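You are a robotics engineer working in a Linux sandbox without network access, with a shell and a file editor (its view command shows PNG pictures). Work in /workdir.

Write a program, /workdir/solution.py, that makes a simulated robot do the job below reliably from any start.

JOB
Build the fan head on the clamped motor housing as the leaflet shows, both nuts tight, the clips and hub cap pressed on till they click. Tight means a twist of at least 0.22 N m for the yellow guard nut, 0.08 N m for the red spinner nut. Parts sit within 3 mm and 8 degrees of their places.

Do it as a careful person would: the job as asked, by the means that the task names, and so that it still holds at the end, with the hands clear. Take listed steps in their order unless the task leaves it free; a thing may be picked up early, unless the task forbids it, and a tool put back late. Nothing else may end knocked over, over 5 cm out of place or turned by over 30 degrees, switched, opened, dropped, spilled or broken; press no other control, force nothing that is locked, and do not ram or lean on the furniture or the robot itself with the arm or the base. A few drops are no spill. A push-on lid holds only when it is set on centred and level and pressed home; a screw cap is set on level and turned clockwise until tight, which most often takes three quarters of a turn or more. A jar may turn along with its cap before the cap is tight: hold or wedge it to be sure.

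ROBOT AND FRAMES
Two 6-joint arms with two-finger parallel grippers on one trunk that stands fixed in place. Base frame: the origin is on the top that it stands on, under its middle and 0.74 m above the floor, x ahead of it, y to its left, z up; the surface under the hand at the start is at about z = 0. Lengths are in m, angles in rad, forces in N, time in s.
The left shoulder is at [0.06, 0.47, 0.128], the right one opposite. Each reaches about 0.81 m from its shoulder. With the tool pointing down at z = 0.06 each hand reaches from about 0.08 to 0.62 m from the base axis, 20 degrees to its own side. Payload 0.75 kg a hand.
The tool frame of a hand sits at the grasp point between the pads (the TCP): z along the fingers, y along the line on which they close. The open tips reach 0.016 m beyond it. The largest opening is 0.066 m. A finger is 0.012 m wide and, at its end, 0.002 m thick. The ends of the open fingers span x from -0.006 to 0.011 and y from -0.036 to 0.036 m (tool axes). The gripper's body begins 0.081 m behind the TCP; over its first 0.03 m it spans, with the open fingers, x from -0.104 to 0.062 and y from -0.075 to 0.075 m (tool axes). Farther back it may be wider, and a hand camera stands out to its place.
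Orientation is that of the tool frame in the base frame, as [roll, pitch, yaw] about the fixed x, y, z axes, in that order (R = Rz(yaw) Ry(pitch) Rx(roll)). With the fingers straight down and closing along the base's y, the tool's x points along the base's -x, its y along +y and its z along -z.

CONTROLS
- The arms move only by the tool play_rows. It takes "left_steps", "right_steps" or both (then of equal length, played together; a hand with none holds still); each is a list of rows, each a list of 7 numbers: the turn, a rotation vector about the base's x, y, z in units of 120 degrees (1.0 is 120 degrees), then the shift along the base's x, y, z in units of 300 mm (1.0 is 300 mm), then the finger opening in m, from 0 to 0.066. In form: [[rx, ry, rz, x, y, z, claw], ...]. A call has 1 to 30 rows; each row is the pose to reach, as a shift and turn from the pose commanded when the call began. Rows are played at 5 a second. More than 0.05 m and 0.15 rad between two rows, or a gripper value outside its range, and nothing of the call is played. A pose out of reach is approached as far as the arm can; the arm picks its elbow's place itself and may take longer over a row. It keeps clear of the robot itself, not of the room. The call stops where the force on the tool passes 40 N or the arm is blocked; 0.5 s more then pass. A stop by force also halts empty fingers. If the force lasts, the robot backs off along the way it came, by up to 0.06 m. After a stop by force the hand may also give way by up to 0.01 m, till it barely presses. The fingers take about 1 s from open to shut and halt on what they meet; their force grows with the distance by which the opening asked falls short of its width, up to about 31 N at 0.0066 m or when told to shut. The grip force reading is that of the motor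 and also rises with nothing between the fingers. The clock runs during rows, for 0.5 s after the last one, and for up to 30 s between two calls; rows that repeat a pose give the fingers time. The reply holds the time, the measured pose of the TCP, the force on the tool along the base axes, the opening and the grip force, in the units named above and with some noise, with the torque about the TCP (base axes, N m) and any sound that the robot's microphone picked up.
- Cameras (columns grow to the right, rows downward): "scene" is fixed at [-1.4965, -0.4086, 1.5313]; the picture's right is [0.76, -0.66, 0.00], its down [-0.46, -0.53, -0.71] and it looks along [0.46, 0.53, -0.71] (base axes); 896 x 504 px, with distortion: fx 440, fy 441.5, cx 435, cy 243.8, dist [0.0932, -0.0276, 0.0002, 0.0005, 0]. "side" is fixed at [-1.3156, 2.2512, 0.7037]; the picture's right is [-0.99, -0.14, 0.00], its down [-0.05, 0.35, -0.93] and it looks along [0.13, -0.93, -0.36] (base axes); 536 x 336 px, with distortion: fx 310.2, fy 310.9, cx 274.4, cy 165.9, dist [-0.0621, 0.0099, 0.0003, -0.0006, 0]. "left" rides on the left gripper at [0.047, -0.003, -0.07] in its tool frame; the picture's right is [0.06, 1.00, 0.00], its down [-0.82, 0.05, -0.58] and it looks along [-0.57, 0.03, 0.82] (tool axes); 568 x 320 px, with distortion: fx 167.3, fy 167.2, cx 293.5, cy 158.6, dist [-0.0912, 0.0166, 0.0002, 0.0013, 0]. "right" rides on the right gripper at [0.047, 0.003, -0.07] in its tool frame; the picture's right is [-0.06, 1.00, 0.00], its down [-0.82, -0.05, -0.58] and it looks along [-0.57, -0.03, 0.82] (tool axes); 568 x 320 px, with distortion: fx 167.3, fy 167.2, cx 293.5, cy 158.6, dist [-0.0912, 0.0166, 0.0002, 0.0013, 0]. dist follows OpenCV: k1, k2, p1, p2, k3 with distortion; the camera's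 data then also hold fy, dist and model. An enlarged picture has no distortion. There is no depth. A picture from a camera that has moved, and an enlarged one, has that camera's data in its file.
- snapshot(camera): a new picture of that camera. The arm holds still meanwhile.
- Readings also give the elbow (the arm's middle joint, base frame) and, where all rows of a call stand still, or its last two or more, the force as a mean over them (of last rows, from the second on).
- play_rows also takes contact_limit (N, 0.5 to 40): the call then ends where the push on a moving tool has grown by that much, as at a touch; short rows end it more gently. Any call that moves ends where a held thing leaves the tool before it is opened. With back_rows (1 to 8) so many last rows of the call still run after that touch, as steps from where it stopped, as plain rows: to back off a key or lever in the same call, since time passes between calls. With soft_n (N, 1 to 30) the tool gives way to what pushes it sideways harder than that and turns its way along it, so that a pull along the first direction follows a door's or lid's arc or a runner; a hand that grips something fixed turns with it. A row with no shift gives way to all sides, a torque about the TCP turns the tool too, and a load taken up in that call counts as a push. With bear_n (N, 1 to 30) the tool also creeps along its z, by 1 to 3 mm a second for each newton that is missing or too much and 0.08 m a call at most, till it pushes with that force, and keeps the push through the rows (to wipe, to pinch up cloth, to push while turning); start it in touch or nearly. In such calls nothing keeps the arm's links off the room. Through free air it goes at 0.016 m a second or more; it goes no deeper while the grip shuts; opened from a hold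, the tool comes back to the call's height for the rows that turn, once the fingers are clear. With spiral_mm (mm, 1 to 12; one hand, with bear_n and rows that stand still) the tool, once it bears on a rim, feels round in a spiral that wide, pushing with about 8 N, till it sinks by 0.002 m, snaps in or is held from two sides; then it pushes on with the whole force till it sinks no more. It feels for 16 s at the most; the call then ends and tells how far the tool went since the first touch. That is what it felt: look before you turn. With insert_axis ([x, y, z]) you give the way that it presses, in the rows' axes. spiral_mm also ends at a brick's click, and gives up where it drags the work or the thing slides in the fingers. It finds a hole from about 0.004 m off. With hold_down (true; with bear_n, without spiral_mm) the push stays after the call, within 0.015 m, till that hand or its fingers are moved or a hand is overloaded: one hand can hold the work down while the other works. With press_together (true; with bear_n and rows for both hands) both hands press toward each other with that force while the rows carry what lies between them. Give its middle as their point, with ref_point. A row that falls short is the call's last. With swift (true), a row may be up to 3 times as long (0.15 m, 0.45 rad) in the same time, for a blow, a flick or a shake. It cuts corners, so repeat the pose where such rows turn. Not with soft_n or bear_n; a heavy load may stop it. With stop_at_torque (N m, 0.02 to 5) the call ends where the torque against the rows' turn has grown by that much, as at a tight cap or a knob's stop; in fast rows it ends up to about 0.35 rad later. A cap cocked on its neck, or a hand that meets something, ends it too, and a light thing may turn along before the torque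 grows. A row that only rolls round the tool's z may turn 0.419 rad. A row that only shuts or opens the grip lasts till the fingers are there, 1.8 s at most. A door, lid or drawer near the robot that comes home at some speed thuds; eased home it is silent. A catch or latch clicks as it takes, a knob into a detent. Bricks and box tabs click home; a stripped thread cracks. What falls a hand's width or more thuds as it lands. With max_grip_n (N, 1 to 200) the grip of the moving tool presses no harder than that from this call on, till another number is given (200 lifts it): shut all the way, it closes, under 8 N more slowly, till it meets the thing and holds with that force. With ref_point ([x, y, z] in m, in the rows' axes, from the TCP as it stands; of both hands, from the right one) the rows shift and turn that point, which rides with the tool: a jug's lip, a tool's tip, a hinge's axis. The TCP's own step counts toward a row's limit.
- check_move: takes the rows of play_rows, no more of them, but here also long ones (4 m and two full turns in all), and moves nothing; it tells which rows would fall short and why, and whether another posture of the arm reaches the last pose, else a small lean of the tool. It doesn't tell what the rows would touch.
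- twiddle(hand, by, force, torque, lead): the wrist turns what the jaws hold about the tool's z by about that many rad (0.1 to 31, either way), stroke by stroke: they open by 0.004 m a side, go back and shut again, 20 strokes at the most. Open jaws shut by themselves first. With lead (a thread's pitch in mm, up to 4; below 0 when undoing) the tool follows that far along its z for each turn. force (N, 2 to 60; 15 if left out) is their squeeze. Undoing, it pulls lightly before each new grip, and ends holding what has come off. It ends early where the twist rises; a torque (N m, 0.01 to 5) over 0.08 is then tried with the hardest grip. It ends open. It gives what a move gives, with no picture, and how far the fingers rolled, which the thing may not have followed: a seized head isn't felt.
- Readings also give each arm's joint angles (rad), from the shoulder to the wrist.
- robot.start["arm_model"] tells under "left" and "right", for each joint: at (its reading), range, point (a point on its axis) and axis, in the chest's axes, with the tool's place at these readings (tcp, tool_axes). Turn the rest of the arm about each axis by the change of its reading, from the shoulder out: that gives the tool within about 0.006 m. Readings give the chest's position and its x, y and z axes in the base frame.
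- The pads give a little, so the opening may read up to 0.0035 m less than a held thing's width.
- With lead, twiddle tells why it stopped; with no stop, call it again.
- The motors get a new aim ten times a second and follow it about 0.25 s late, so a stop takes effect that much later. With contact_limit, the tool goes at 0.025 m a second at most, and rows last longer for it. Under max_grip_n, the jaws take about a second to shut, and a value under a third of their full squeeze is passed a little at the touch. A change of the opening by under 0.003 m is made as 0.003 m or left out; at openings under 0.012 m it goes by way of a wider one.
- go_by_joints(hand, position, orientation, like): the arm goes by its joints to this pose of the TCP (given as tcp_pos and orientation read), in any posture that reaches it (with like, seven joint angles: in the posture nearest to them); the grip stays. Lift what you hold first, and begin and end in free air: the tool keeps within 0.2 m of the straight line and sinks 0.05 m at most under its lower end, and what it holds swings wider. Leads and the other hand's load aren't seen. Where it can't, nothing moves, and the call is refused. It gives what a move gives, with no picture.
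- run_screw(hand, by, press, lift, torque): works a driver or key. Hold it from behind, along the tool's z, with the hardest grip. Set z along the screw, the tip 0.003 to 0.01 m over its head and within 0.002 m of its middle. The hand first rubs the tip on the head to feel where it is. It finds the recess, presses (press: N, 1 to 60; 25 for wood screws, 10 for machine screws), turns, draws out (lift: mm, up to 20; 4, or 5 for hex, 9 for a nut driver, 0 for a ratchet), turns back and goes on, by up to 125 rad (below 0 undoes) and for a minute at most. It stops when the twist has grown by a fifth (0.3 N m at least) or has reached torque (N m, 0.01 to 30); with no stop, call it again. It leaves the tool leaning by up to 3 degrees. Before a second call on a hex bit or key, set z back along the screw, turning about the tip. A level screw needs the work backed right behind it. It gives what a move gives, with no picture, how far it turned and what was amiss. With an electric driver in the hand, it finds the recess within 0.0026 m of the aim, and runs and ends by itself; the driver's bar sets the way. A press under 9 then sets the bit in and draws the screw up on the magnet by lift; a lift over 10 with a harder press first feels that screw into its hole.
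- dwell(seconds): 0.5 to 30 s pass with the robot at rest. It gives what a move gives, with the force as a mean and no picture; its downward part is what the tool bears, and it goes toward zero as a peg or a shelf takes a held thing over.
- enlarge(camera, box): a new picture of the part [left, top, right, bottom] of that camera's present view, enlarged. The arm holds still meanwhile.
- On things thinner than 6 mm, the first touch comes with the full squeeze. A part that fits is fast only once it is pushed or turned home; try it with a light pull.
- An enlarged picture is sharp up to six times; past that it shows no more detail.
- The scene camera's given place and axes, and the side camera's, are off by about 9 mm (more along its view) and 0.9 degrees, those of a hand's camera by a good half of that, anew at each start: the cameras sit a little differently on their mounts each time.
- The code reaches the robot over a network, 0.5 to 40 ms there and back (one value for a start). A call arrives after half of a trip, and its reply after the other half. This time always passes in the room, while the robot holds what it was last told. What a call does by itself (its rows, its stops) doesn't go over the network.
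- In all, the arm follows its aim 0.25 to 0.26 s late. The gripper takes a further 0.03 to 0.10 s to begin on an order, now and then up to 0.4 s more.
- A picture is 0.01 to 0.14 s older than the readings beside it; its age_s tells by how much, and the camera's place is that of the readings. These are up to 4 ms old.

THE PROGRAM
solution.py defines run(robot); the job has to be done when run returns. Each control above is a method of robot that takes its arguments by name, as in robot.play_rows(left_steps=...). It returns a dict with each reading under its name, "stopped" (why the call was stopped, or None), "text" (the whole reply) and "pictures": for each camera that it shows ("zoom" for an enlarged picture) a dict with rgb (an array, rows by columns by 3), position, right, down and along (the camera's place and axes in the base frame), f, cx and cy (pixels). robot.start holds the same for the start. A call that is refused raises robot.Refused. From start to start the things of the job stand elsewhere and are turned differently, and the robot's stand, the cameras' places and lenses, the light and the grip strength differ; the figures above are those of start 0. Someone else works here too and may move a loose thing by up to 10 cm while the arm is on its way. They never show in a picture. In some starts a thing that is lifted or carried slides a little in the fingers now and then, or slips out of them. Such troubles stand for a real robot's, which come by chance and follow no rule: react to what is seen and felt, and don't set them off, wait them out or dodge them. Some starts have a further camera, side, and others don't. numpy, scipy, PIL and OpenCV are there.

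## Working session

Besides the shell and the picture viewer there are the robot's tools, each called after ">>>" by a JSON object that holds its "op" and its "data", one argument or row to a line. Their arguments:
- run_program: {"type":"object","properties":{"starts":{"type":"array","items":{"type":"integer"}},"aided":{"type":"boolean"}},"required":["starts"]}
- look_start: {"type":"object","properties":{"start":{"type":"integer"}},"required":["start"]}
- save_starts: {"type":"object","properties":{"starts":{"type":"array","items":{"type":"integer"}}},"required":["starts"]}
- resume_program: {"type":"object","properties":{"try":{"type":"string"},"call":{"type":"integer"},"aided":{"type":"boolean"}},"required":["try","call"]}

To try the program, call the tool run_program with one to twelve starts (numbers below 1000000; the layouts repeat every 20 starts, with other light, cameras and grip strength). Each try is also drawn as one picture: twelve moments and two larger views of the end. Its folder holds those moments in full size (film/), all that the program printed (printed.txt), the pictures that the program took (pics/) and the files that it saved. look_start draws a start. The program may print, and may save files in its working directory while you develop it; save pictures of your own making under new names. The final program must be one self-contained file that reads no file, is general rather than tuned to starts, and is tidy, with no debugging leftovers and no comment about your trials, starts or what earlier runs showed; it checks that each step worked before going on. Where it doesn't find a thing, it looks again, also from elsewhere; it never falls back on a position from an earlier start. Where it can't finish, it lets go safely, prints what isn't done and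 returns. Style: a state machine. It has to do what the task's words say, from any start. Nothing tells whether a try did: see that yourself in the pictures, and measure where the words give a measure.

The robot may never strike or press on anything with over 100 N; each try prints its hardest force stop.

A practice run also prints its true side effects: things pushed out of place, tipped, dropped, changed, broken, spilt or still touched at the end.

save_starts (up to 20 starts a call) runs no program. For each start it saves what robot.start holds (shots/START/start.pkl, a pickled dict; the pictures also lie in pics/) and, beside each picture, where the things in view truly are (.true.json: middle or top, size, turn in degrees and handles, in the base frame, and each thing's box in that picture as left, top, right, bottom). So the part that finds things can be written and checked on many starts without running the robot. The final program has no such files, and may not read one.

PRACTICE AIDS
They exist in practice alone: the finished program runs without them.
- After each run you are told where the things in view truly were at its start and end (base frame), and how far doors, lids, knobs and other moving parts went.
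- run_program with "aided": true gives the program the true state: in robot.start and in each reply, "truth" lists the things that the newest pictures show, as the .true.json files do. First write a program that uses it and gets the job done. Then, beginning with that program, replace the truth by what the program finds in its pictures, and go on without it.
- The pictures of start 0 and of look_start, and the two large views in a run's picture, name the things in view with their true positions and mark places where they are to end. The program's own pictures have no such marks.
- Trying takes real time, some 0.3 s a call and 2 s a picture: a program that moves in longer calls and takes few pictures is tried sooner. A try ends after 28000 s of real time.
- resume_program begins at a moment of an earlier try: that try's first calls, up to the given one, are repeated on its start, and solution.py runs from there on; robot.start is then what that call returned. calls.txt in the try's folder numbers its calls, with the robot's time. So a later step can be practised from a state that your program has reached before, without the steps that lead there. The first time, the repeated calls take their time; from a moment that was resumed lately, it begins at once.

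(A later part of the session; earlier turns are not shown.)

View /workdir/dev/a.png

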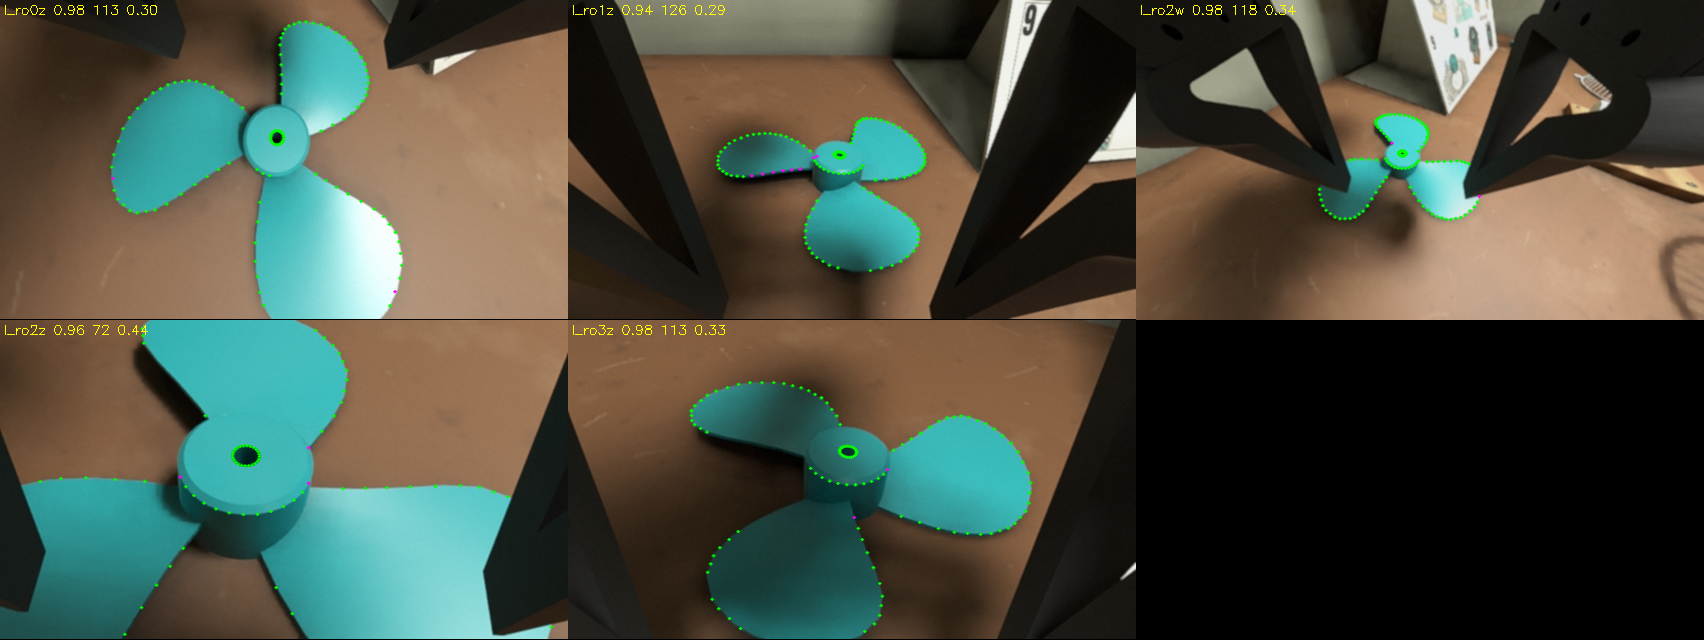

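```bash
cd /workdir; ls; ls src dev; wc -l src/*.py dev/*.py; cat src/a_base.py src/b_shapes.py
```

```text
dev
pics
runs
shots
solution.py
src
start0
dev:
a.png
a2.py
a3.py
a4.py
b.png
ba.py
ba1.pkl
ba2.pkl
ba2.py
e1.py
e2.py
e3.py
e4.py
e5.py
e6.py
e7.py
e8.py
f1.py
f2.py
g1.py
g2.py
g3.py
geo.pkl
geo.py
grid.py
kin.py
lay.py
lin.pkl
lin.py
lin2.py
m0.png
m1.png
m2.png
m3.png
mont.py
off.py
ortho.py
plot.py
t.py
tcam.py
xlib.py

src:
a_base.py
b_shapes.py
c_fit.py
d_world.py
e_arm.py
  182 src/a_base.py
  239 src/b_shapes.py
  150 src/c_fit.py
  127 src/d_world.py
  142 src/e_arm.py
   11 dev/a2.py
   52 dev/a3.py
   36 dev/a4.py
  118 dev/ba.py
   26 dev/ba2.py
   13 dev/e1.py
   25 dev/e2.py
   23 dev/e3.py
   26 dev/e4.py
   23 dev/e5.py
   29 dev/e6.py
   25 dev/e7.py
   16 dev/e8.py
   15 dev/f1.py
   47 dev/f2.py
    9 dev/g1.py
   14 dev/g2.py
   18 dev/g3.py
   74 dev/geo.py
   16 dev/grid.py
   25 dev/kin.py
    9 dev/lay.py
   42 dev/lin.py
   11 dev/lin2.py
   10 dev/mont.py
   37 dev/off.py
   17 dev/ortho.py
   14 dev/plot.py
   12 dev/t.py
   31 dev/tcam.py
   52 dev/xlib.py
 1716 total
import math

import cv2
import numpy as np

UP = np.array([0.0, 0.0, 1.0])
JOINTS = [0, 1, 3, 4, 5, 6]
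EDGE_NOISE = 0.8    # px


# ---------------------------------------------------------------- poses

def turn(vector):
    return cv2.Rodrigues(np.asarray(vector, float))[0]


def turn_vector(matrix):
    return cv2.Rodrigues(np.ascontiguousarray(matrix))[0].ravel()


def pose(position=(0, 0, 0), rotation=None):
    result = np.eye(4)
    result[:3, 3] = position
    if rotation is not None:
        result[:3, :3] = rotation
    return result


def level_pose(x, y, z, yaw=0.0):
    return pose((x, y, z), turn(UP * yaw))


def inverse(frame):
    back = frame[:3, :3].T
    return pose(-back @ frame[:3, 3], back)


def apply(frame, points):
    return np.asarray(points, float) @ frame[:3, :3].T + frame[:3, 3]


def nudged(frame, step):
    """The frame after a step (shift, turn) given in its own axes."""
    return frame @ pose(step[:3], turn(step[3:]))


def step_between(first, second):
    relative = inverse(first) @ second
    return np.r_[relative[:3, 3], turn_vector(relative[:3, :3])]


def cross_matrix(v):
    return np.array([[0, -v[2], v[1]], [v[2], 0, -v[0]], [-v[1], v[0], 0]])


def carry_step(frame):
    """Matrix that restates a small step, given in a frame's own axes, in its parent's axes."""
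    result = np.zeros((6, 6))
    result[:3, :3] = result[3:, 3:] = frame[:3, :3]
    result[:3, 3:] = cross_matrix(frame[:3, 3]) @ frame[:3, :3]
    return result


def yaw_of(frame):
    return math.atan2(frame[1, 0], frame[0, 0])


def wrap(angle, period=2 * math.pi):
    return (angle + period / 2) % period - period / 2


def heading(angle):
    return np.array([math.cos(angle), math.sin(angle), 0.0])


def length(vector):
    return float(np.linalg.norm(vector))


def pointing_down(yaw):
    """Tool axes with the fingers straight down and the camera looking towards `yaw`."""
    return turn(UP * yaw) @ np.diag([-1.0, 1.0, -1.0])


def camera_pose(picture):
    axes = np.array([picture['right'], picture['down'], picture['along']]).T
    return pose(picture['position'], turn(turn_vector(axes)))


def tool_reading(reply, side):
    roll, pitch, yaw = reply[side + '_orientation']
    axes = turn([0, 0, yaw]) @ turn([0, pitch, 0]) @ turn([roll, 0, 0])
    return pose(reply[side + '_tcp_pos'], axes)


class Chain:
    """Kinematics of one arm."""

    def __init__(self, start, side):
        model = start['arm_model'][side]
        chest = np.array(start['chest position'])
        self.at = np.array(model['at'])[JOINTS]
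        self.limits = np.array(model['range'])[JOINTS]
        self.points = np.array(model['point'])[JOINTS] + chest
        axes = np.array(model['axis'])[JOINTS]
        self.axes = axes / np.linalg.norm(axes, axis=1)[:, None]
        self.tool = pose(np.array(model['tcp']) + chest, turn(turn_vector(np.array(model['tool_axes']).T)))
        self.shoulder = self.points[1]

    def forward(self, angles):
        """Tool pose, its Jacobian (base axes, about the TCP) and the joints' places."""
        rotation, shift = np.eye(3), np.zeros(3)
        axes, points = np.empty((6, 3)), np.empty((6, 3))
        for i in range(6):
            axes[i] = rotation @ self.axes[i]
            points[i] = rotation @ self.points[i] + shift
            rotation = rotation @ turn(self.axes[i] * (angles[i] - self.at[i]))
            shift = points[i] - rotation @ self.points[i]
        tool = pose(shift, rotation) @ self.tool
        arms = tool[:3, 3] - points
        sweeps = axes[:, [1, 2, 0]] * arms[:, [2, 0, 1]] - axes[:, [2, 0, 1]] * arms[:, [1, 2, 0]]
        return tool, np.vstack([sweeps.T, axes.T]), points

    def solve(self, tool, angles):
        """Joint angles near `angles` that give the tool pose, or None."""
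        angles = np.array(angles, float)
        for _ in range(40):
            now, jacobian, _ = self.forward(angles)
            miss = np.r_[tool[:3, 3] - now[:3, 3], turn_vector(tool[:3, :3] @ now[:3, :3].T)]
            if np.abs(miss).max() < 2e-5:
                return angles
            step = np.linalg.solve(jacobian.T @ jacobian + 1e-6 * np.eye(6), jacobian.T @ miss)
            angles += step * min(1.0, 0.4 / np.abs(step).max())
        return None


class View:
    """One picture of a hand camera, with the motor angles at which it was taken."""

    def __init__(self, picture, calibration=None, angles=None, opening=None):
        self.rgb = np.asarray(picture['rgb'], np.float32)
        self.height, self.width = self.rgb.shape[:2]
        self.focal = np.array([picture['f'], picture.get('fy', picture['f'])])
        self.centre = np.array([picture['cx'], picture['cy']])
        self.dist = picture.get('dist')
        self.calibration, self.angles, self.opening = calibration, angles, opening
        self.maps = {}

    def project(self, points):
        """Pixels of points given in the camera's axes."""
        flat = points[..., :2] / np.maximum(points[..., 2:], 1e-3)
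        if self.dist is not None:
            k1, k2, p1, p2, _ = self.dist
            a, b = flat[..., 0], flat[..., 1]
            r2 = a * a + b * b
            gain = 1 + k1 * r2 + k2 * r2 * r2
            flat = np.stack([a * gain + 2 * p1 * a * b + p2 * (r2 + 2 * a * a),
                             b * gain + p1 * (r2 + 2 * b * b) + 2 * p2 * a * b], -1)
        return flat * self.focal + self.centre

    def rays(self, pixels):
        """Directions, in the camera's axes, of the given pixels."""
        pixels = np.asarray(pixels, float)
        flat = (pixels - self.centre) / self.focal
        ones = np.ones(flat.shape[:-1] + (1,))
        for _ in range(0 if self.dist is None else 12):
            flat = flat + (pixels - self.project(np.concatenate([flat, ones], -1))) / self.focal
        return np.concatenate([flat, ones], -1)

    def inside(self, pixels, margin=0.0):
        u, v = pixels[..., 0], pixels[..., 1]
        return (u >= margin) & (v >= margin) & (u <= self.width - 1 - margin) & (v <= self.height - 1 - margin)

    def sample(self, pixels, image=None):
        pixels = np.clip(pixels, -1e4, 1e4).astype(np.float32)
        return cv2.remap(self.rgb if image is None else image, pixels[..., 0], pixels[..., 1],
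                         cv2.INTER_LINEAR, borderMode=cv2.BORDER_REPLICATE)

    def smoothed(self, kind, blur=1.0):
        if kind not in self.maps:
            self.maps[kind] = colour_map(cv2.GaussianBlur(self.rgb, (0, 0), 0.7), kind).astype(np.float32)
        return cv2.GaussianBlur(self.maps[kind], (0, 0), 0.6 * blur)

# ---------------------------------------------------------------- shapes
# Each shape draws, in its own frame (origin under its middle, z up), the edges that an eye sees of it.
# An edge's kind names what its inner side has more of than its outer side.

class Outline:
    def __init__(self, eye):
        self.eye = eye
        self.pieces = []

    def add(self, points, along, outward, kind, seen=True):
        size = points.shape
        self.pieces.append((points, np.broadcast_to(along, size), np.broadcast_to(outward, size),
                            np.full(size[0], kind, object), np.broadcast_to(seen, size[0])))

    def ring(self, radius, z, kind, half=None, at=(0.0, 0.0), count=40, hole=False, where=None):
        """A level circle; `half` keeps only its 'near' or its 'far' side."""
        angles = (np.arange(count) + 0.5) * 2 * math.pi / count
        radial = np.c_[np.cos(angles), np.sin(angles), np.zeros(count)]
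        points = radial * radius + [at[0], at[1], z]
        sight = self.eye - points
        facing = np.sum(sight * radial, 1) / np.linalg.norm(sight, axis=1)
        seen = {None: True, 'near': facing > 0.08, 'far': facing < -0.01}[half]
        if where is not None:
            seen = seen & where(angles)
        self.add(points, np.cross(UP, radial), -radial if hole else radial, kind, seen)

    def line(self, first, second, outward, kind, count=8, seen=True):
        first, second = np.array(first, float), np.array(second, float)
        share = (np.arange(count)[:, None] + 0.5) / count
        self.add(first + share * (second - first), (second - first) / length(second - first), outward, kind, seen)

    def flanks(self, radius, low, high, kind, at=(0.0, 0.0), count=6):
        """The two side edges of an upright cylinder."""
        away = self.eye[:2] - at
        spread = math.acos(min(1.0, radius / max(length(away), 1e-6)))
        steep = length(away) - radius > 0.15 * abs(self.eye[2] - high)
        for side in (-1, 1):
            radial = heading(math.atan2(away[1], away[0]) + side * spread)
            foot = radial * radius + [at[0], at[1], 0]
            self.line(foot + UP * low, foot + UP * high, radial, kind, count, steep)

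    def drum(self, radius, height, kind, bevel=0.0):
        """The silhouette of a standing cylinder with a bevelled top edge."""
        self.ring(radius, height - bevel, kind, 'far')
        self.ring(radius, 0.0, kind, 'near')
        self.flanks(radius, 0.001, height - bevel - 0.001, kind)

    def arrays(self):
        return [np.concatenate(column) for column in zip(*self.pieces)]


class Shape:
    period = None   # turn about z after which it looks the same; None if it is round
    solids = ()     # upright cylinders (x, y, radius, low, high) that hide what lies behind them


class Housing(Shape):
    name = 'motor housing'
    period = math.pi
    board_x, board_y, board_z = 0.0596, 0.0697, 0.0133
    radius, shoulder = 0.0356, 0.0688
    bore, neck, top = 0.0153, 0.0188, 0.0857
    size = 0.085
    solids = ((0, 0, 0.034, 0.045, 0.071), (0, 0, 0.032, 0.015, 0.045), (0, 0, 0.0185, 0.073, 0.086),
              (0.040, 0, 0.018, 0.032, 0.060), (-0.008, 0.043, 0.020, 0.015, 0.042), (0.008, 0.043, 0.020, 0.015, 0.042),
              (-0.008, -0.043, 0.020, 0.015, 0.042), (0.008, -0.043, 0.020, 0.015, 0.042))

    def draw(self, out):
        x, y, z = self.board_x, self.board_y, self.board_z
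        for side in (-1, 1):
            out.line((side * x, -y, z), (side * x, y, z), (side, 0, 0), 'bright', 20)
            out.line((-x, side * y, z), (x, side * y, z), (0, side, 0), 'bright', 20)
        out.ring(self.radius, self.shoulder, 'white', 'far', count=56, where=lambda a: np.cos(a) < 0.85)
        out.ring(self.radius, self.shoulder, 'white', 'near', count=40, where=lambda a: np.cos(a) < 0.85)
        out.ring(self.bore, self.top, 'white', hole=True, count=32)


class RearGuard(Shape):
    name = 'grey rear guard'
    period = math.pi / 2
    plate, plate_z, hole = 0.041, 0.0036, 0.0206
    rim_in, rim_out, rim_z = 0.0922, 0.0966, 0.0307
    tab_end, tab_half, tab_z = 0.1159, 0.0089, 0.0302
    pin_ring, pin_radius, pin_top = 0.107, 0.003, 0.044
    size = 0.115

    def draw(self, out):
        def between_tabs(angles):
            return np.abs(wrap(angles - math.pi / 4, math.pi / 2)) > 0.14
        out.ring(self.rim_out, self.rim_z, 'white', 'far', count=96, where=between_tabs)
        out.ring(self.rim_out, self.rim_z, 'white', 'near', count=64, where=between_tabs)
        out.ring(self.rim_in, self.rim_z, 'white', count=64, hole=True)
        for quarter in range(4):
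            normal, side = heading(quarter * math.pi / 2), heading((quarter + 1) * math.pi / 2)
            middle = normal * self.hole + UP * self.plate_z
            out.line(middle - side * 0.018, middle + side * 0.018, -normal, 'white', 8)
            radial, across = heading((quarter + 0.5) * math.pi / 2), heading((quarter + 1.5) * math.pi / 2)
            root, end = radial * (self.rim_out + 0.003) + UP * self.tab_z, radial * self.tab_end + UP * self.tab_z
            out.line(end - across * 0.007, end + across * 0.007, radial, 'white', 4)
            for sign in (-1, 1):
                edge = sign * across * self.tab_half
                out.line(root + edge, end + edge - radial * 0.001, sign * across, 'white', 5)


class FrontGuard(Shape):
    name = 'white front guard'
    period = math.pi / 2
    rim_out, rim_z, rim_low = 0.0966, 0.0059, 0.0053
    eye_ring, eye_out, eye_in, eye_z = 0.107, 0.0091, 0.0033, 0.0036
    boss, boss_low, top = 0.0168, 0.042, 0.049
    size = 0.115
    solids = ((0, 0, 0.085, 0.008, 0.022), (0, 0, 0.06, 0.022, 0.036), (0, 0, 0.0165, 0.042, 0.050))

    def draw(self, out):
        def between_eyes(angles):
            return np.abs(wrap(angles - math.pi / 4, math.pi / 2)) > 0.1
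        out.ring(self.rim_out, self.rim_z, 'white', 'far', count=80, where=between_eyes)
        out.ring(self.rim_out, self.rim_low, 'white', 'near', count=80, where=between_eyes)
        out.ring(self.boss, self.top, 'white', 'near', count=32)
        out.flanks(self.boss, self.boss_low + 0.002, self.top - 0.001, 'dark', count=3)
        for quarter in range(4):
            angle = (quarter + 0.5) * math.pi / 2
            at = heading(angle)[:2] * self.eye_ring
            out.ring(self.eye_out, self.eye_z, 'white', at=at, count=16, where=lambda a: np.cos(a - angle) > -0.6)
            out.ring(self.eye_in, self.eye_z, 'white', at=at, count=10, hole=True)


class Motor(Shape):
    name = 'fan motor'
    period = math.pi
    radius, flat, body_top, bevel, foot, foot_inset = 0.014, 0.011, 0.0371, 0.001, 0.0035, 0.0002
    collar, collar_top = 0.0079, 0.0472
    shaft, top = 0.0028, 0.077
    size = 0.045
    solids = ((0, 0, 0.0072, 0.039, 0.047), (0, 0, 0.0032, 0.047, 0.077))

    def draw(self, out):
        out.ring(self.collar, self.collar_top, 'brass', 'far', count=24)
        out.ring(self.collar, self.body_top, 'brass', 'near', count=24)
        out.flanks(self.collar, self.body_top + 0.001, self.collar_top - 0.001, 'brass', count=5)
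        self.section(out, 0.0, self.body_top - self.bevel, 'grey', None)
        self.section(out, self.foot_inset, 0.0, 'dark', 'near')

    def section(self, out, inset, z, kind, half):
        """The outline of the body: a circle with two flats."""
        out.ring(self.radius - inset, z, kind, half, count=48, where=lambda a: np.abs(np.sin(a)) < 0.74)
        for side in (-1, 1):
            y = side * (self.flat - inset)
            out.line((-0.0075, y, z), (0.0075, y, z), (0, side, 0), kind, 10, half is None or side * (out.eye[1] - y) > 0.01)


class GuardNut(Shape):
    name = 'yellow guard nut'
    radius, bore, top, bevel, crown = 0.0263, 0.0195, 0.0121, 0.0007, 0.0255
    size = 0.028

    def draw(self, out):
        out.drum(self.radius, self.top, 'yellow', self.bevel)
        out.ring(self.bore, self.top, 'yellow', 'near', hole=True, where=lambda a: self.sees_through(out.eye, a, 1))
        out.ring(self.bore, 0.0, 'yellow', 'far', hole=True, where=lambda a: self.sees_through(out.eye, a, 0))
        out.ring(self.bore, self.top, 'bright', 'far', hole=True)

    def sees_through(self, eye, angles, level):
        points = np.c_[np.cos(angles) * self.bore, np.sin(angles) * self.bore, np.full(len(angles), level * self.top)]
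        sight = eye - points
        other = points + sight * (1 - 2 * level) * self.top / sight[:, 2:]
        return np.linalg.norm(other[:, :2], axis=1) < self.bore - 0.001


class Rotor(Shape):
    name = 'teal rotor'
    period = 2 * math.pi / 3
    hub, bore, top, bevel = 0.0158, 0.00315, 0.0193, 0.0018
    blade = np.array([[20, 10, 8], [30, 24, 8], [41, 37, 8], [53, 42, 8], [65, 37, 8], [74, 24, 8], [78, 8, 8], [76, -8, 8],
                      [68, -18, 8], [55, -21.5, 8], [40, -19, 8], [20, -9, 8]]) / 1000
    size = 0.08
    solids = ((0, 0, 0.0135, 0.001, 0.018),)

    def draw(self, out):
        out.ring(self.bore, self.top, 'bright', hole=True, count=24)
        out.ring(self.hub, self.top - self.bevel, 'bright', 'near', count=32)
        for third in range(3):
            corners = self.blade @ turn(UP * third * self.period).T
            for first, second in zip(corners, corners[1:]):
                out.line(first, second, np.cross(UP, second - first) / length(second - first), 'teal', 3)


class SpinnerNut(Shape):
    name = 'red spinner nut'
    radius, top, bevel = 0.0121, 0.015, 0.0034
    size = 0.016

    def draw(self, out):
        out.drum(self.radius, self.top, 'red', self.bevel)


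class Clip(Shape):
    name = 'blue guard clip'
    radius, top, bevel, crown = 0.0073, 0.014, 0.0017, 0.006
    size = 0.012

    def draw(self, out):
        out.drum(self.radius, self.top, 'blue', self.bevel)
        out.ring(self.radius, self.top - self.bevel, 'bright', 'near', count=24)


class HubCap(Shape):
    name = 'teal hub cap'
    radius, top, bevel = 0.0214, 0.0144, 0.0015
    badge_in, badge_out, badge_z = 0.0109, 0.0140, 0.0144
    size = 0.024

    def draw(self, out):
        out.drum(self.radius, self.top, 'teal', self.bevel)
        out.ring(self.badge_in, self.badge_z, 'teal', count=24)
        out.ring(self.badge_out, self.badge_z, 'teal', count=24, hole=True)


class Fingers(Shape):
    """The two finger ends, in the tool's frame."""
    name = 'fingers'
    period = math.pi
    tip, near, far, gap, thickness = 0.016, 0.0087, -0.0010, -0.00016, 0.002
    back_x, back_y, outer_x, outer_y = -0.362, 0.101, 0.198, 0.442     # slopes of the edges away from the tip

    def __init__(self, opening):
        self.opening = opening

    def draw(self, out):
        for side in (-1, 1):
            inner = side * (self.opening / 2 + self.gap)
            near, far = np.array([self.near, inner, self.tip]), np.array([self.far, inner, self.tip])
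            corner = near + [0, side * self.thickness, 0]
            back = np.array([self.back_x, side * self.back_y, -1])
            outer = np.array([self.outer_x, side * self.outer_y, -1])
            out.line(near - [0.001, 0, 0], far + [0.001, 0, 0], UP, 'dark', 8)
            out.line(far + back * 0.002, far + back * 0.030, (-1, 0, 0), 'dark', 14)
            out.line(corner + outer * 0.001, corner + outer * 0.022, (0, side, 0), 'dark', 14)
```

```bash
cd /workdir; cat src/c_fit.py src/d_world.py
```

```text
# ---------------------------------------------------------------- fitting shapes to pictures

def colour_map(rgb, kind):
    """Per pixel, how much there is of what an edge of this kind encloses."""
    if kind == 'white':
        return np.log(rgb[..., 2] + 25)
    if kind == 'bright':
        return np.log(rgb.sum(-1) / 3 + 20) * 1.5
    if kind == 'dark':
        return -np.log(rgb.max(-1) + 15)
    red, green, blue = np.moveaxis(rgb / (rgb.sum(-1, keepdims=True) + 15), -1, 0)
    amount, low, high = {
        'blue': lambda: (blue - np.maximum(red, green), -0.05, 0.16),
        'teal': lambda: (np.minimum(green, blue) - red, -0.08, 0.12),
        'red': lambda: (red - green - 1.5 * np.abs(green - blue), 0.06, 0.34),
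        'grey': lambda: (blue - red, -0.19, -0.05),
        'yellow': lambda: (np.minimum(red, green) - blue, 0.11, 0.26),
        'brass': lambda: (np.minimum(red, green) - blue, 0.10, 0.24)}[kind]()
    return np.clip((amount - low) / (high - low), 0, 1)


def hidden_by(solids, eye, points, margin=0.0):
    """Which points lie behind one of the upright cylinders; all in the cylinders' frame."""
    hidden = np.zeros(len(points), bool)
    sight = eye - points
    rise = np.where(np.abs(sight[:, 2]) < 1e-6, 1e-6, sight[:, 2])
    for x, y, radius, low, high in solids:
        ends = (np.array([[low - margin], [high + margin]]) - points[:, 2]) / rise
        first, last = np.maximum(ends.min(0), 0), np.minimum(ends.max(0), 1)
        offset = points[:, :2] - [x, y]
        nearest = -np.sum(offset * sight[:, :2], 1) / (np.sum(sight[:, :2] ** 2, 1) + 1e-12)
        gap = offset + np.clip(nearest, first, last)[:, None] * sight[:, :2]
        hidden |= (first < last) & (np.linalg.norm(gap, axis=1) < radius + margin)
    return hidden


class Edges:
    """The edge points of a shape that a view should show, with the shape at `frame` in the camera's axes."""

    def __init__(self, view, shape, frame, hiders=()):
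        eye = inverse(frame)[:3, 3]
        outline = Outline(eye)
        shape.draw(outline)
        points, along, outward, kinds, seen = outline.arrays()
        spots = apply(frame, points)
        seen = seen & ~hidden_by(shape.solids, eye, points) & (spots[:, 2] > 0.4 * np.abs(spots[:, :2]).max(1))
        for hider in hiders:
            seen &= ~hider(spots)
        self.index = np.flatnonzero(seen & view.inside(view.project(spots), 4))
        self.points, self.kinds = points[self.index], kinds[self.index]
        self.pixels = view.project(spots[self.index])
        tangent = view.project(apply(frame, self.points + along[self.index] * 1e-4)) - self.pixels
        normal = tangent[:, ::-1] * [1, -1] / (np.linalg.norm(tangent, axis=1)[:, None] + 1e-12)
        outer = view.project(apply(frame, self.points + outward[self.index] * 1e-4)) - self.pixels
        self.normals = normal * np.where(np.sum(normal * outer, 1) < 0, -1, 1)[:, None]
        self.motion = np.stack([view.project(apply(nudged(frame, step * 1e-4), self.points)) - self.pixels
                                for step in np.eye(6)], -1) / 1e-4
        self.slopes = np.einsum('ij,ijk->ik', self.normals, self.motion)

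    def __len__(self):
        return len(self.index)

    def agreement(self, view, steps, blur):
        """For each candidate step of the shape, how well the picture's edges lie under the outline."""
        total = np.zeros(len(steps))
        for kind in set(self.kinds):
            mine = self.kinds == kind
            image = view.smoothed(kind, blur)
            spots = self.pixels[mine] + np.einsum('ijk,lk->lij', self.motion[mine], steps)
            reach = self.normals[mine] * max(1.5, 1.2 * blur)
            drop = view.sample(spots - reach, image) - view.sample(spots + reach, image)
            total += (np.tanh(drop / 0.3) * view.inside(spots)).sum(1)
        return total / len(self)

    def locate(self, view, reach):
        """Offsets along the normals at which the picture has these edges, and which were found."""
        offsets = np.arange(-reach - 4, reach + 4.01, 0.5)
        across = self.normals[:, ::-1] * [1, -1]
        spots = self.pixels[:, None] + offsets[:, None] * self.normals[:, None]
        profiles = sum(view.sample(spots + shift * across[:, None]) for shift in (-1.5, -0.5, 0.5, 1.5)) / 4
        amounts = np.zeros(profiles.shape[:2])
        for kind in set(self.kinds):
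            amounts[self.kinds == kind] = colour_map(profiles[self.kinds == kind], kind)
        drops = amounts[:, 5:-11] - amounts[:, 11:-5]
        best = np.argmax(np.tanh(drops / 0.6) * np.exp(-0.35 * (offsets[8:-8] / reach) ** 2), 1)
        rows = np.arange(len(self))
        window = profiles[rows[:, None], best[:, None] + np.arange(17)]
        contrast = window[:, 3] - window[:, 13]
        levels = np.einsum('ijk,ik->ij', window, contrast)
        slope = (levels[:, :-2] - levels[:, 2:])[:, 3:12]
        weight = np.maximum(slope - 0.5 * slope.max(1, keepdims=True), 0) + 1e-9
        found = (drops[rows, best] > 0.1) & (best > 0) & (best < drops.shape[1] - 1)
        return offsets[8 + best] + weight @ np.arange(-2, 2.01, 0.5) / weight.sum(1), found


class Sighting:
    """A shape fitted to one view: its frame in the camera's axes, and what the edges tell about it."""

    def __init__(self, view, shape, guess, spread, hiders=()):
        self.view, self.shape, self.frame = view, shape, guess
        self.share, self.count, self.scatter = 0.0, 0, math.inf
        self.information, self.pull = np.zeros((6, 6)), np.zeros(6)
        self.search(spread, hiders)
        self.refine(guess, np.linalg.inv(spread + 1e-12 * np.eye(6)), hiders)

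    def search(self, spread, hiders):
        """Coarse to fine, along the few motions that shift the outline most."""
        for _ in range(6):
            edges = Edges(self.view, self.shape, self.frame, hiders)
            if len(edges) < 6:
                return
            root = np.linalg.cholesky(spread + 1e-14 * np.eye(6))
            _, sizes, modes = np.linalg.svd(edges.slopes @ root / math.sqrt(len(edges)), full_matrices=False)
            if sizes[0] < 0.8:
                return
            blur = 1.0
            while np.prod(2 * np.floor(3 * sizes / blur) + 1) > 4000:
                blur *= math.sqrt(2)
            ticks = [np.arange(-(3 * size // blur), 3 * size // blur + 1) * blur / max(size, 1e-9) for size in sizes]
            grid = np.stack(np.meshgrid(*ticks), -1).reshape(-1, 6)
            grid = grid[np.sum(grid ** 2, 1) <= 11]
            steps = grid @ modes @ root.T
            score = edges.agreement(self.view, steps, blur) - 0.004 * np.sum(grid ** 2, 1)
            self.frame = nudged(self.frame, steps[np.argmax(score)])
            if blur == 1.0:
                return
            left = root @ modes.T * np.minimum(1, 0.8 * blur / np.maximum(sizes, 1e-9))
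            spread = left @ left.T

    def refine(self, guess, stiffness, hiders):
        for reach, tolerance in ((5, 3.0), (3, 2.0), (3, 1.5), (2.5, 1.5)):
            edges = Edges(self.view, self.shape, self.frame, hiders)
            if len(edges) < 6:
                return
            offsets, found = edges.locate(self.view, reach)
            so_far, step = step_between(guess, self.frame), np.zeros(6)
            for _ in range(4):
                misses = offsets - edges.slopes @ step
                weights = found * np.maximum(1 - (misses / tolerance) ** 2, 0) ** 2
                weighted = edges.slopes.T * weights / EDGE_NOISE ** 2 * min(1.0, 60 / len(edges))
                information = weighted @ edges.slopes
                step = np.linalg.solve(information + stiffness, weighted @ offsets - stiffness @ so_far)
            self.frame = nudged(self.frame, step)
        misses = offsets - edges.slopes @ step
        good = found & (np.abs(misses) < 1.2)
        self.edges, self.offsets, self.good = edges, offsets, good
        self.count, self.share = int(good.sum()), float(good.mean())
        self.scatter = float(np.sqrt(np.mean(misses[good] ** 2))) if good.any() else math.inf
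        self.information, self.pull = information, weighted @ misses

# ---------------------------------------------------------------- what is known about arms and things

class Unknown:
    """A few numbers that the pictures are to tell, with how far off they may be at first."""

    def __init__(self, sigma):
        self.sigma = np.array(sigma, float)
        self.value = np.zeros(len(sigma))
        self.index = None


class Thing(Unknown):
    """A shape that rests somewhere near the frame `anchor`."""

    def __init__(self, shape, anchor, shift=0.02, spin=0.2, rise=0.0002, tilt=0.001):
        super().__init__([shift, shift, rise, tilt, tilt, spin if shape.period else 1e-5])
        self.shape, self.anchor = shape, anchor

    @property
    def frame(self):
        return nudged(self.anchor, self.value)

    @property
    def position(self):
        return self.frame[:3, 3]

    def pin_down(self):
        self.anchor, self.value = self.frame, np.zeros(6)
        self.sigma[:] = 1e-5


class Calibration(Unknown):
    """How an arm truly differs from its readings: joint offsets, camera mount, and the stand of its foot."""

    def __init__(self, start, side):
        super().__init__([0.025, 0.01, 0.01, 0.07, 0.045, 0.07] + [0.003, 0.003, 0.007, 0.005, 0.005, 0.005]
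                         + [0.005, 0.005, 0.004, 0.006, 0.006])
        self.chain = Chain(start, side)
        self.drawn_mount = inverse(tool_reading(start, side)) @ camera_pose(start['pictures'][side])

    @property
    def mount(self):
        return nudged(self.drawn_mount, self.value[6:12])

    @property
    def stand(self):
        return nudged(pose(self.chain.shoulder), np.r_[self.value[12:], 0]) @ pose(-self.chain.shoulder)

    def tool(self, angles):
        return self.stand @ self.chain.forward(angles + self.value[:6])[0]

    def angles_for(self, tool, near):
        angles = self.chain.solve(inverse(self.stand) @ tool, near + self.value[:6])
        return None if angles is None else angles - self.value[:6]

    def camera(self, angles):
        """The camera's pose, and how it moves in its own axes with each of the unknowns."""
        tool, jacobian, _ = self.chain.forward(angles + self.value[:6])
        mount = self.mount
        camera = self.stand @ tool @ mount
        back = tool[:3, :3].T
        joints = carry_step(inverse(mount)) @ np.vstack([back @ jacobian[:3], back @ jacobian[3:]])
        stand = carry_step(inverse(camera) @ pose(self.chain.shoulder))[:, :5]
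        return camera, np.hstack([joints, np.eye(6), stand])


class World:
    """Weighs all sightings together to place the things and to calibrate the arms."""
    VIEW_NOISE = np.diag([0.00015] * 3 + [0.0006] * 3) ** 2
    SHAPE_NOISE = np.diag([0.0001] * 3 + [0.003] * 3) ** 2

    def __init__(self):
        self.unknowns, self.records = [], []
        self.covariance = np.zeros((0, 0))

    def admit(self, unknown):
        known, more = len(self.covariance), len(unknown.sigma)
        unknown.index = np.arange(known, known + more)
        self.unknowns.append(unknown)
        self.covariance = np.pad(self.covariance, (0, more))
        self.covariance[unknown.index, unknown.index] = unknown.sigma ** 2
        return unknown

    def doubt(self, unknown):
        return np.sqrt(self.covariance[unknown.index, unknown.index])

    def linearise(self, calibration, angles, thing):
        """The thing's frame in the camera's axes (the tool's, if there is no thing), its slopes and its noise."""
        if thing is None:
            frame = inverse(calibration.mount)
            return frame, -carry_step(calibration.mount), calibration.index[6:12], self.SHAPE_NOISE * 0.25
        camera, slopes = calibration.camera(angles)
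        frame = inverse(camera) @ thing.frame
        carry = carry_step(inverse(frame))
        return (frame, np.hstack([-carry @ slopes, np.eye(6)]), np.r_[calibration.index, thing.index],
                carry @ self.VIEW_NOISE @ carry.T + self.SHAPE_NOISE)

    def expect(self, view, thing):
        """Where the view should show the thing, and how uncertain that is."""
        frame, slopes, index, noise = self.linearise(view.calibration, view.angles, thing)
        return frame, slopes @ self.covariance[np.ix_(index, index)] @ slopes.T + noise

    def record(self, sighting, thing):
        view = sighting.view
        noise = self.linearise(view.calibration, view.angles, thing)[3]
        soften = np.linalg.inv(np.eye(6) + sighting.information @ noise)
        self.records.append((view.calibration, view.angles, thing, sighting.frame,
                             soften @ sighting.information, soften @ sighting.pull))

    def solve(self):
        sigma = np.concatenate([unknown.sigma for unknown in self.unknowns])
        for attempt in range(6):
            hessian = np.diag(sigma ** -2.0)
            gradient = -np.concatenate([unknown.value for unknown in self.unknowns]) / sigma ** 2
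            for calibration, angles, thing, seen, information, pull in self.records:
                frame, slopes, index, _ = self.linearise(calibration, angles, thing)
                miss = step_between(frame, seen)
                weight = 1 / (1 + miss @ information @ miss / 40) if attempt else 1.0
                hessian[np.ix_(index, index)] += weight * slopes.T @ information @ slopes
                gradient[index] += weight * slopes.T @ (information @ miss + pull)
            self.covariance = np.linalg.inv(hessian * sigma * sigma[:, None]) * sigma * sigma[:, None]
            step = self.covariance @ gradient
            for unknown in self.unknowns:
                unknown.value += step[unknown.index]
            if attempt and np.abs(step).max() < 0.002:
                break
```

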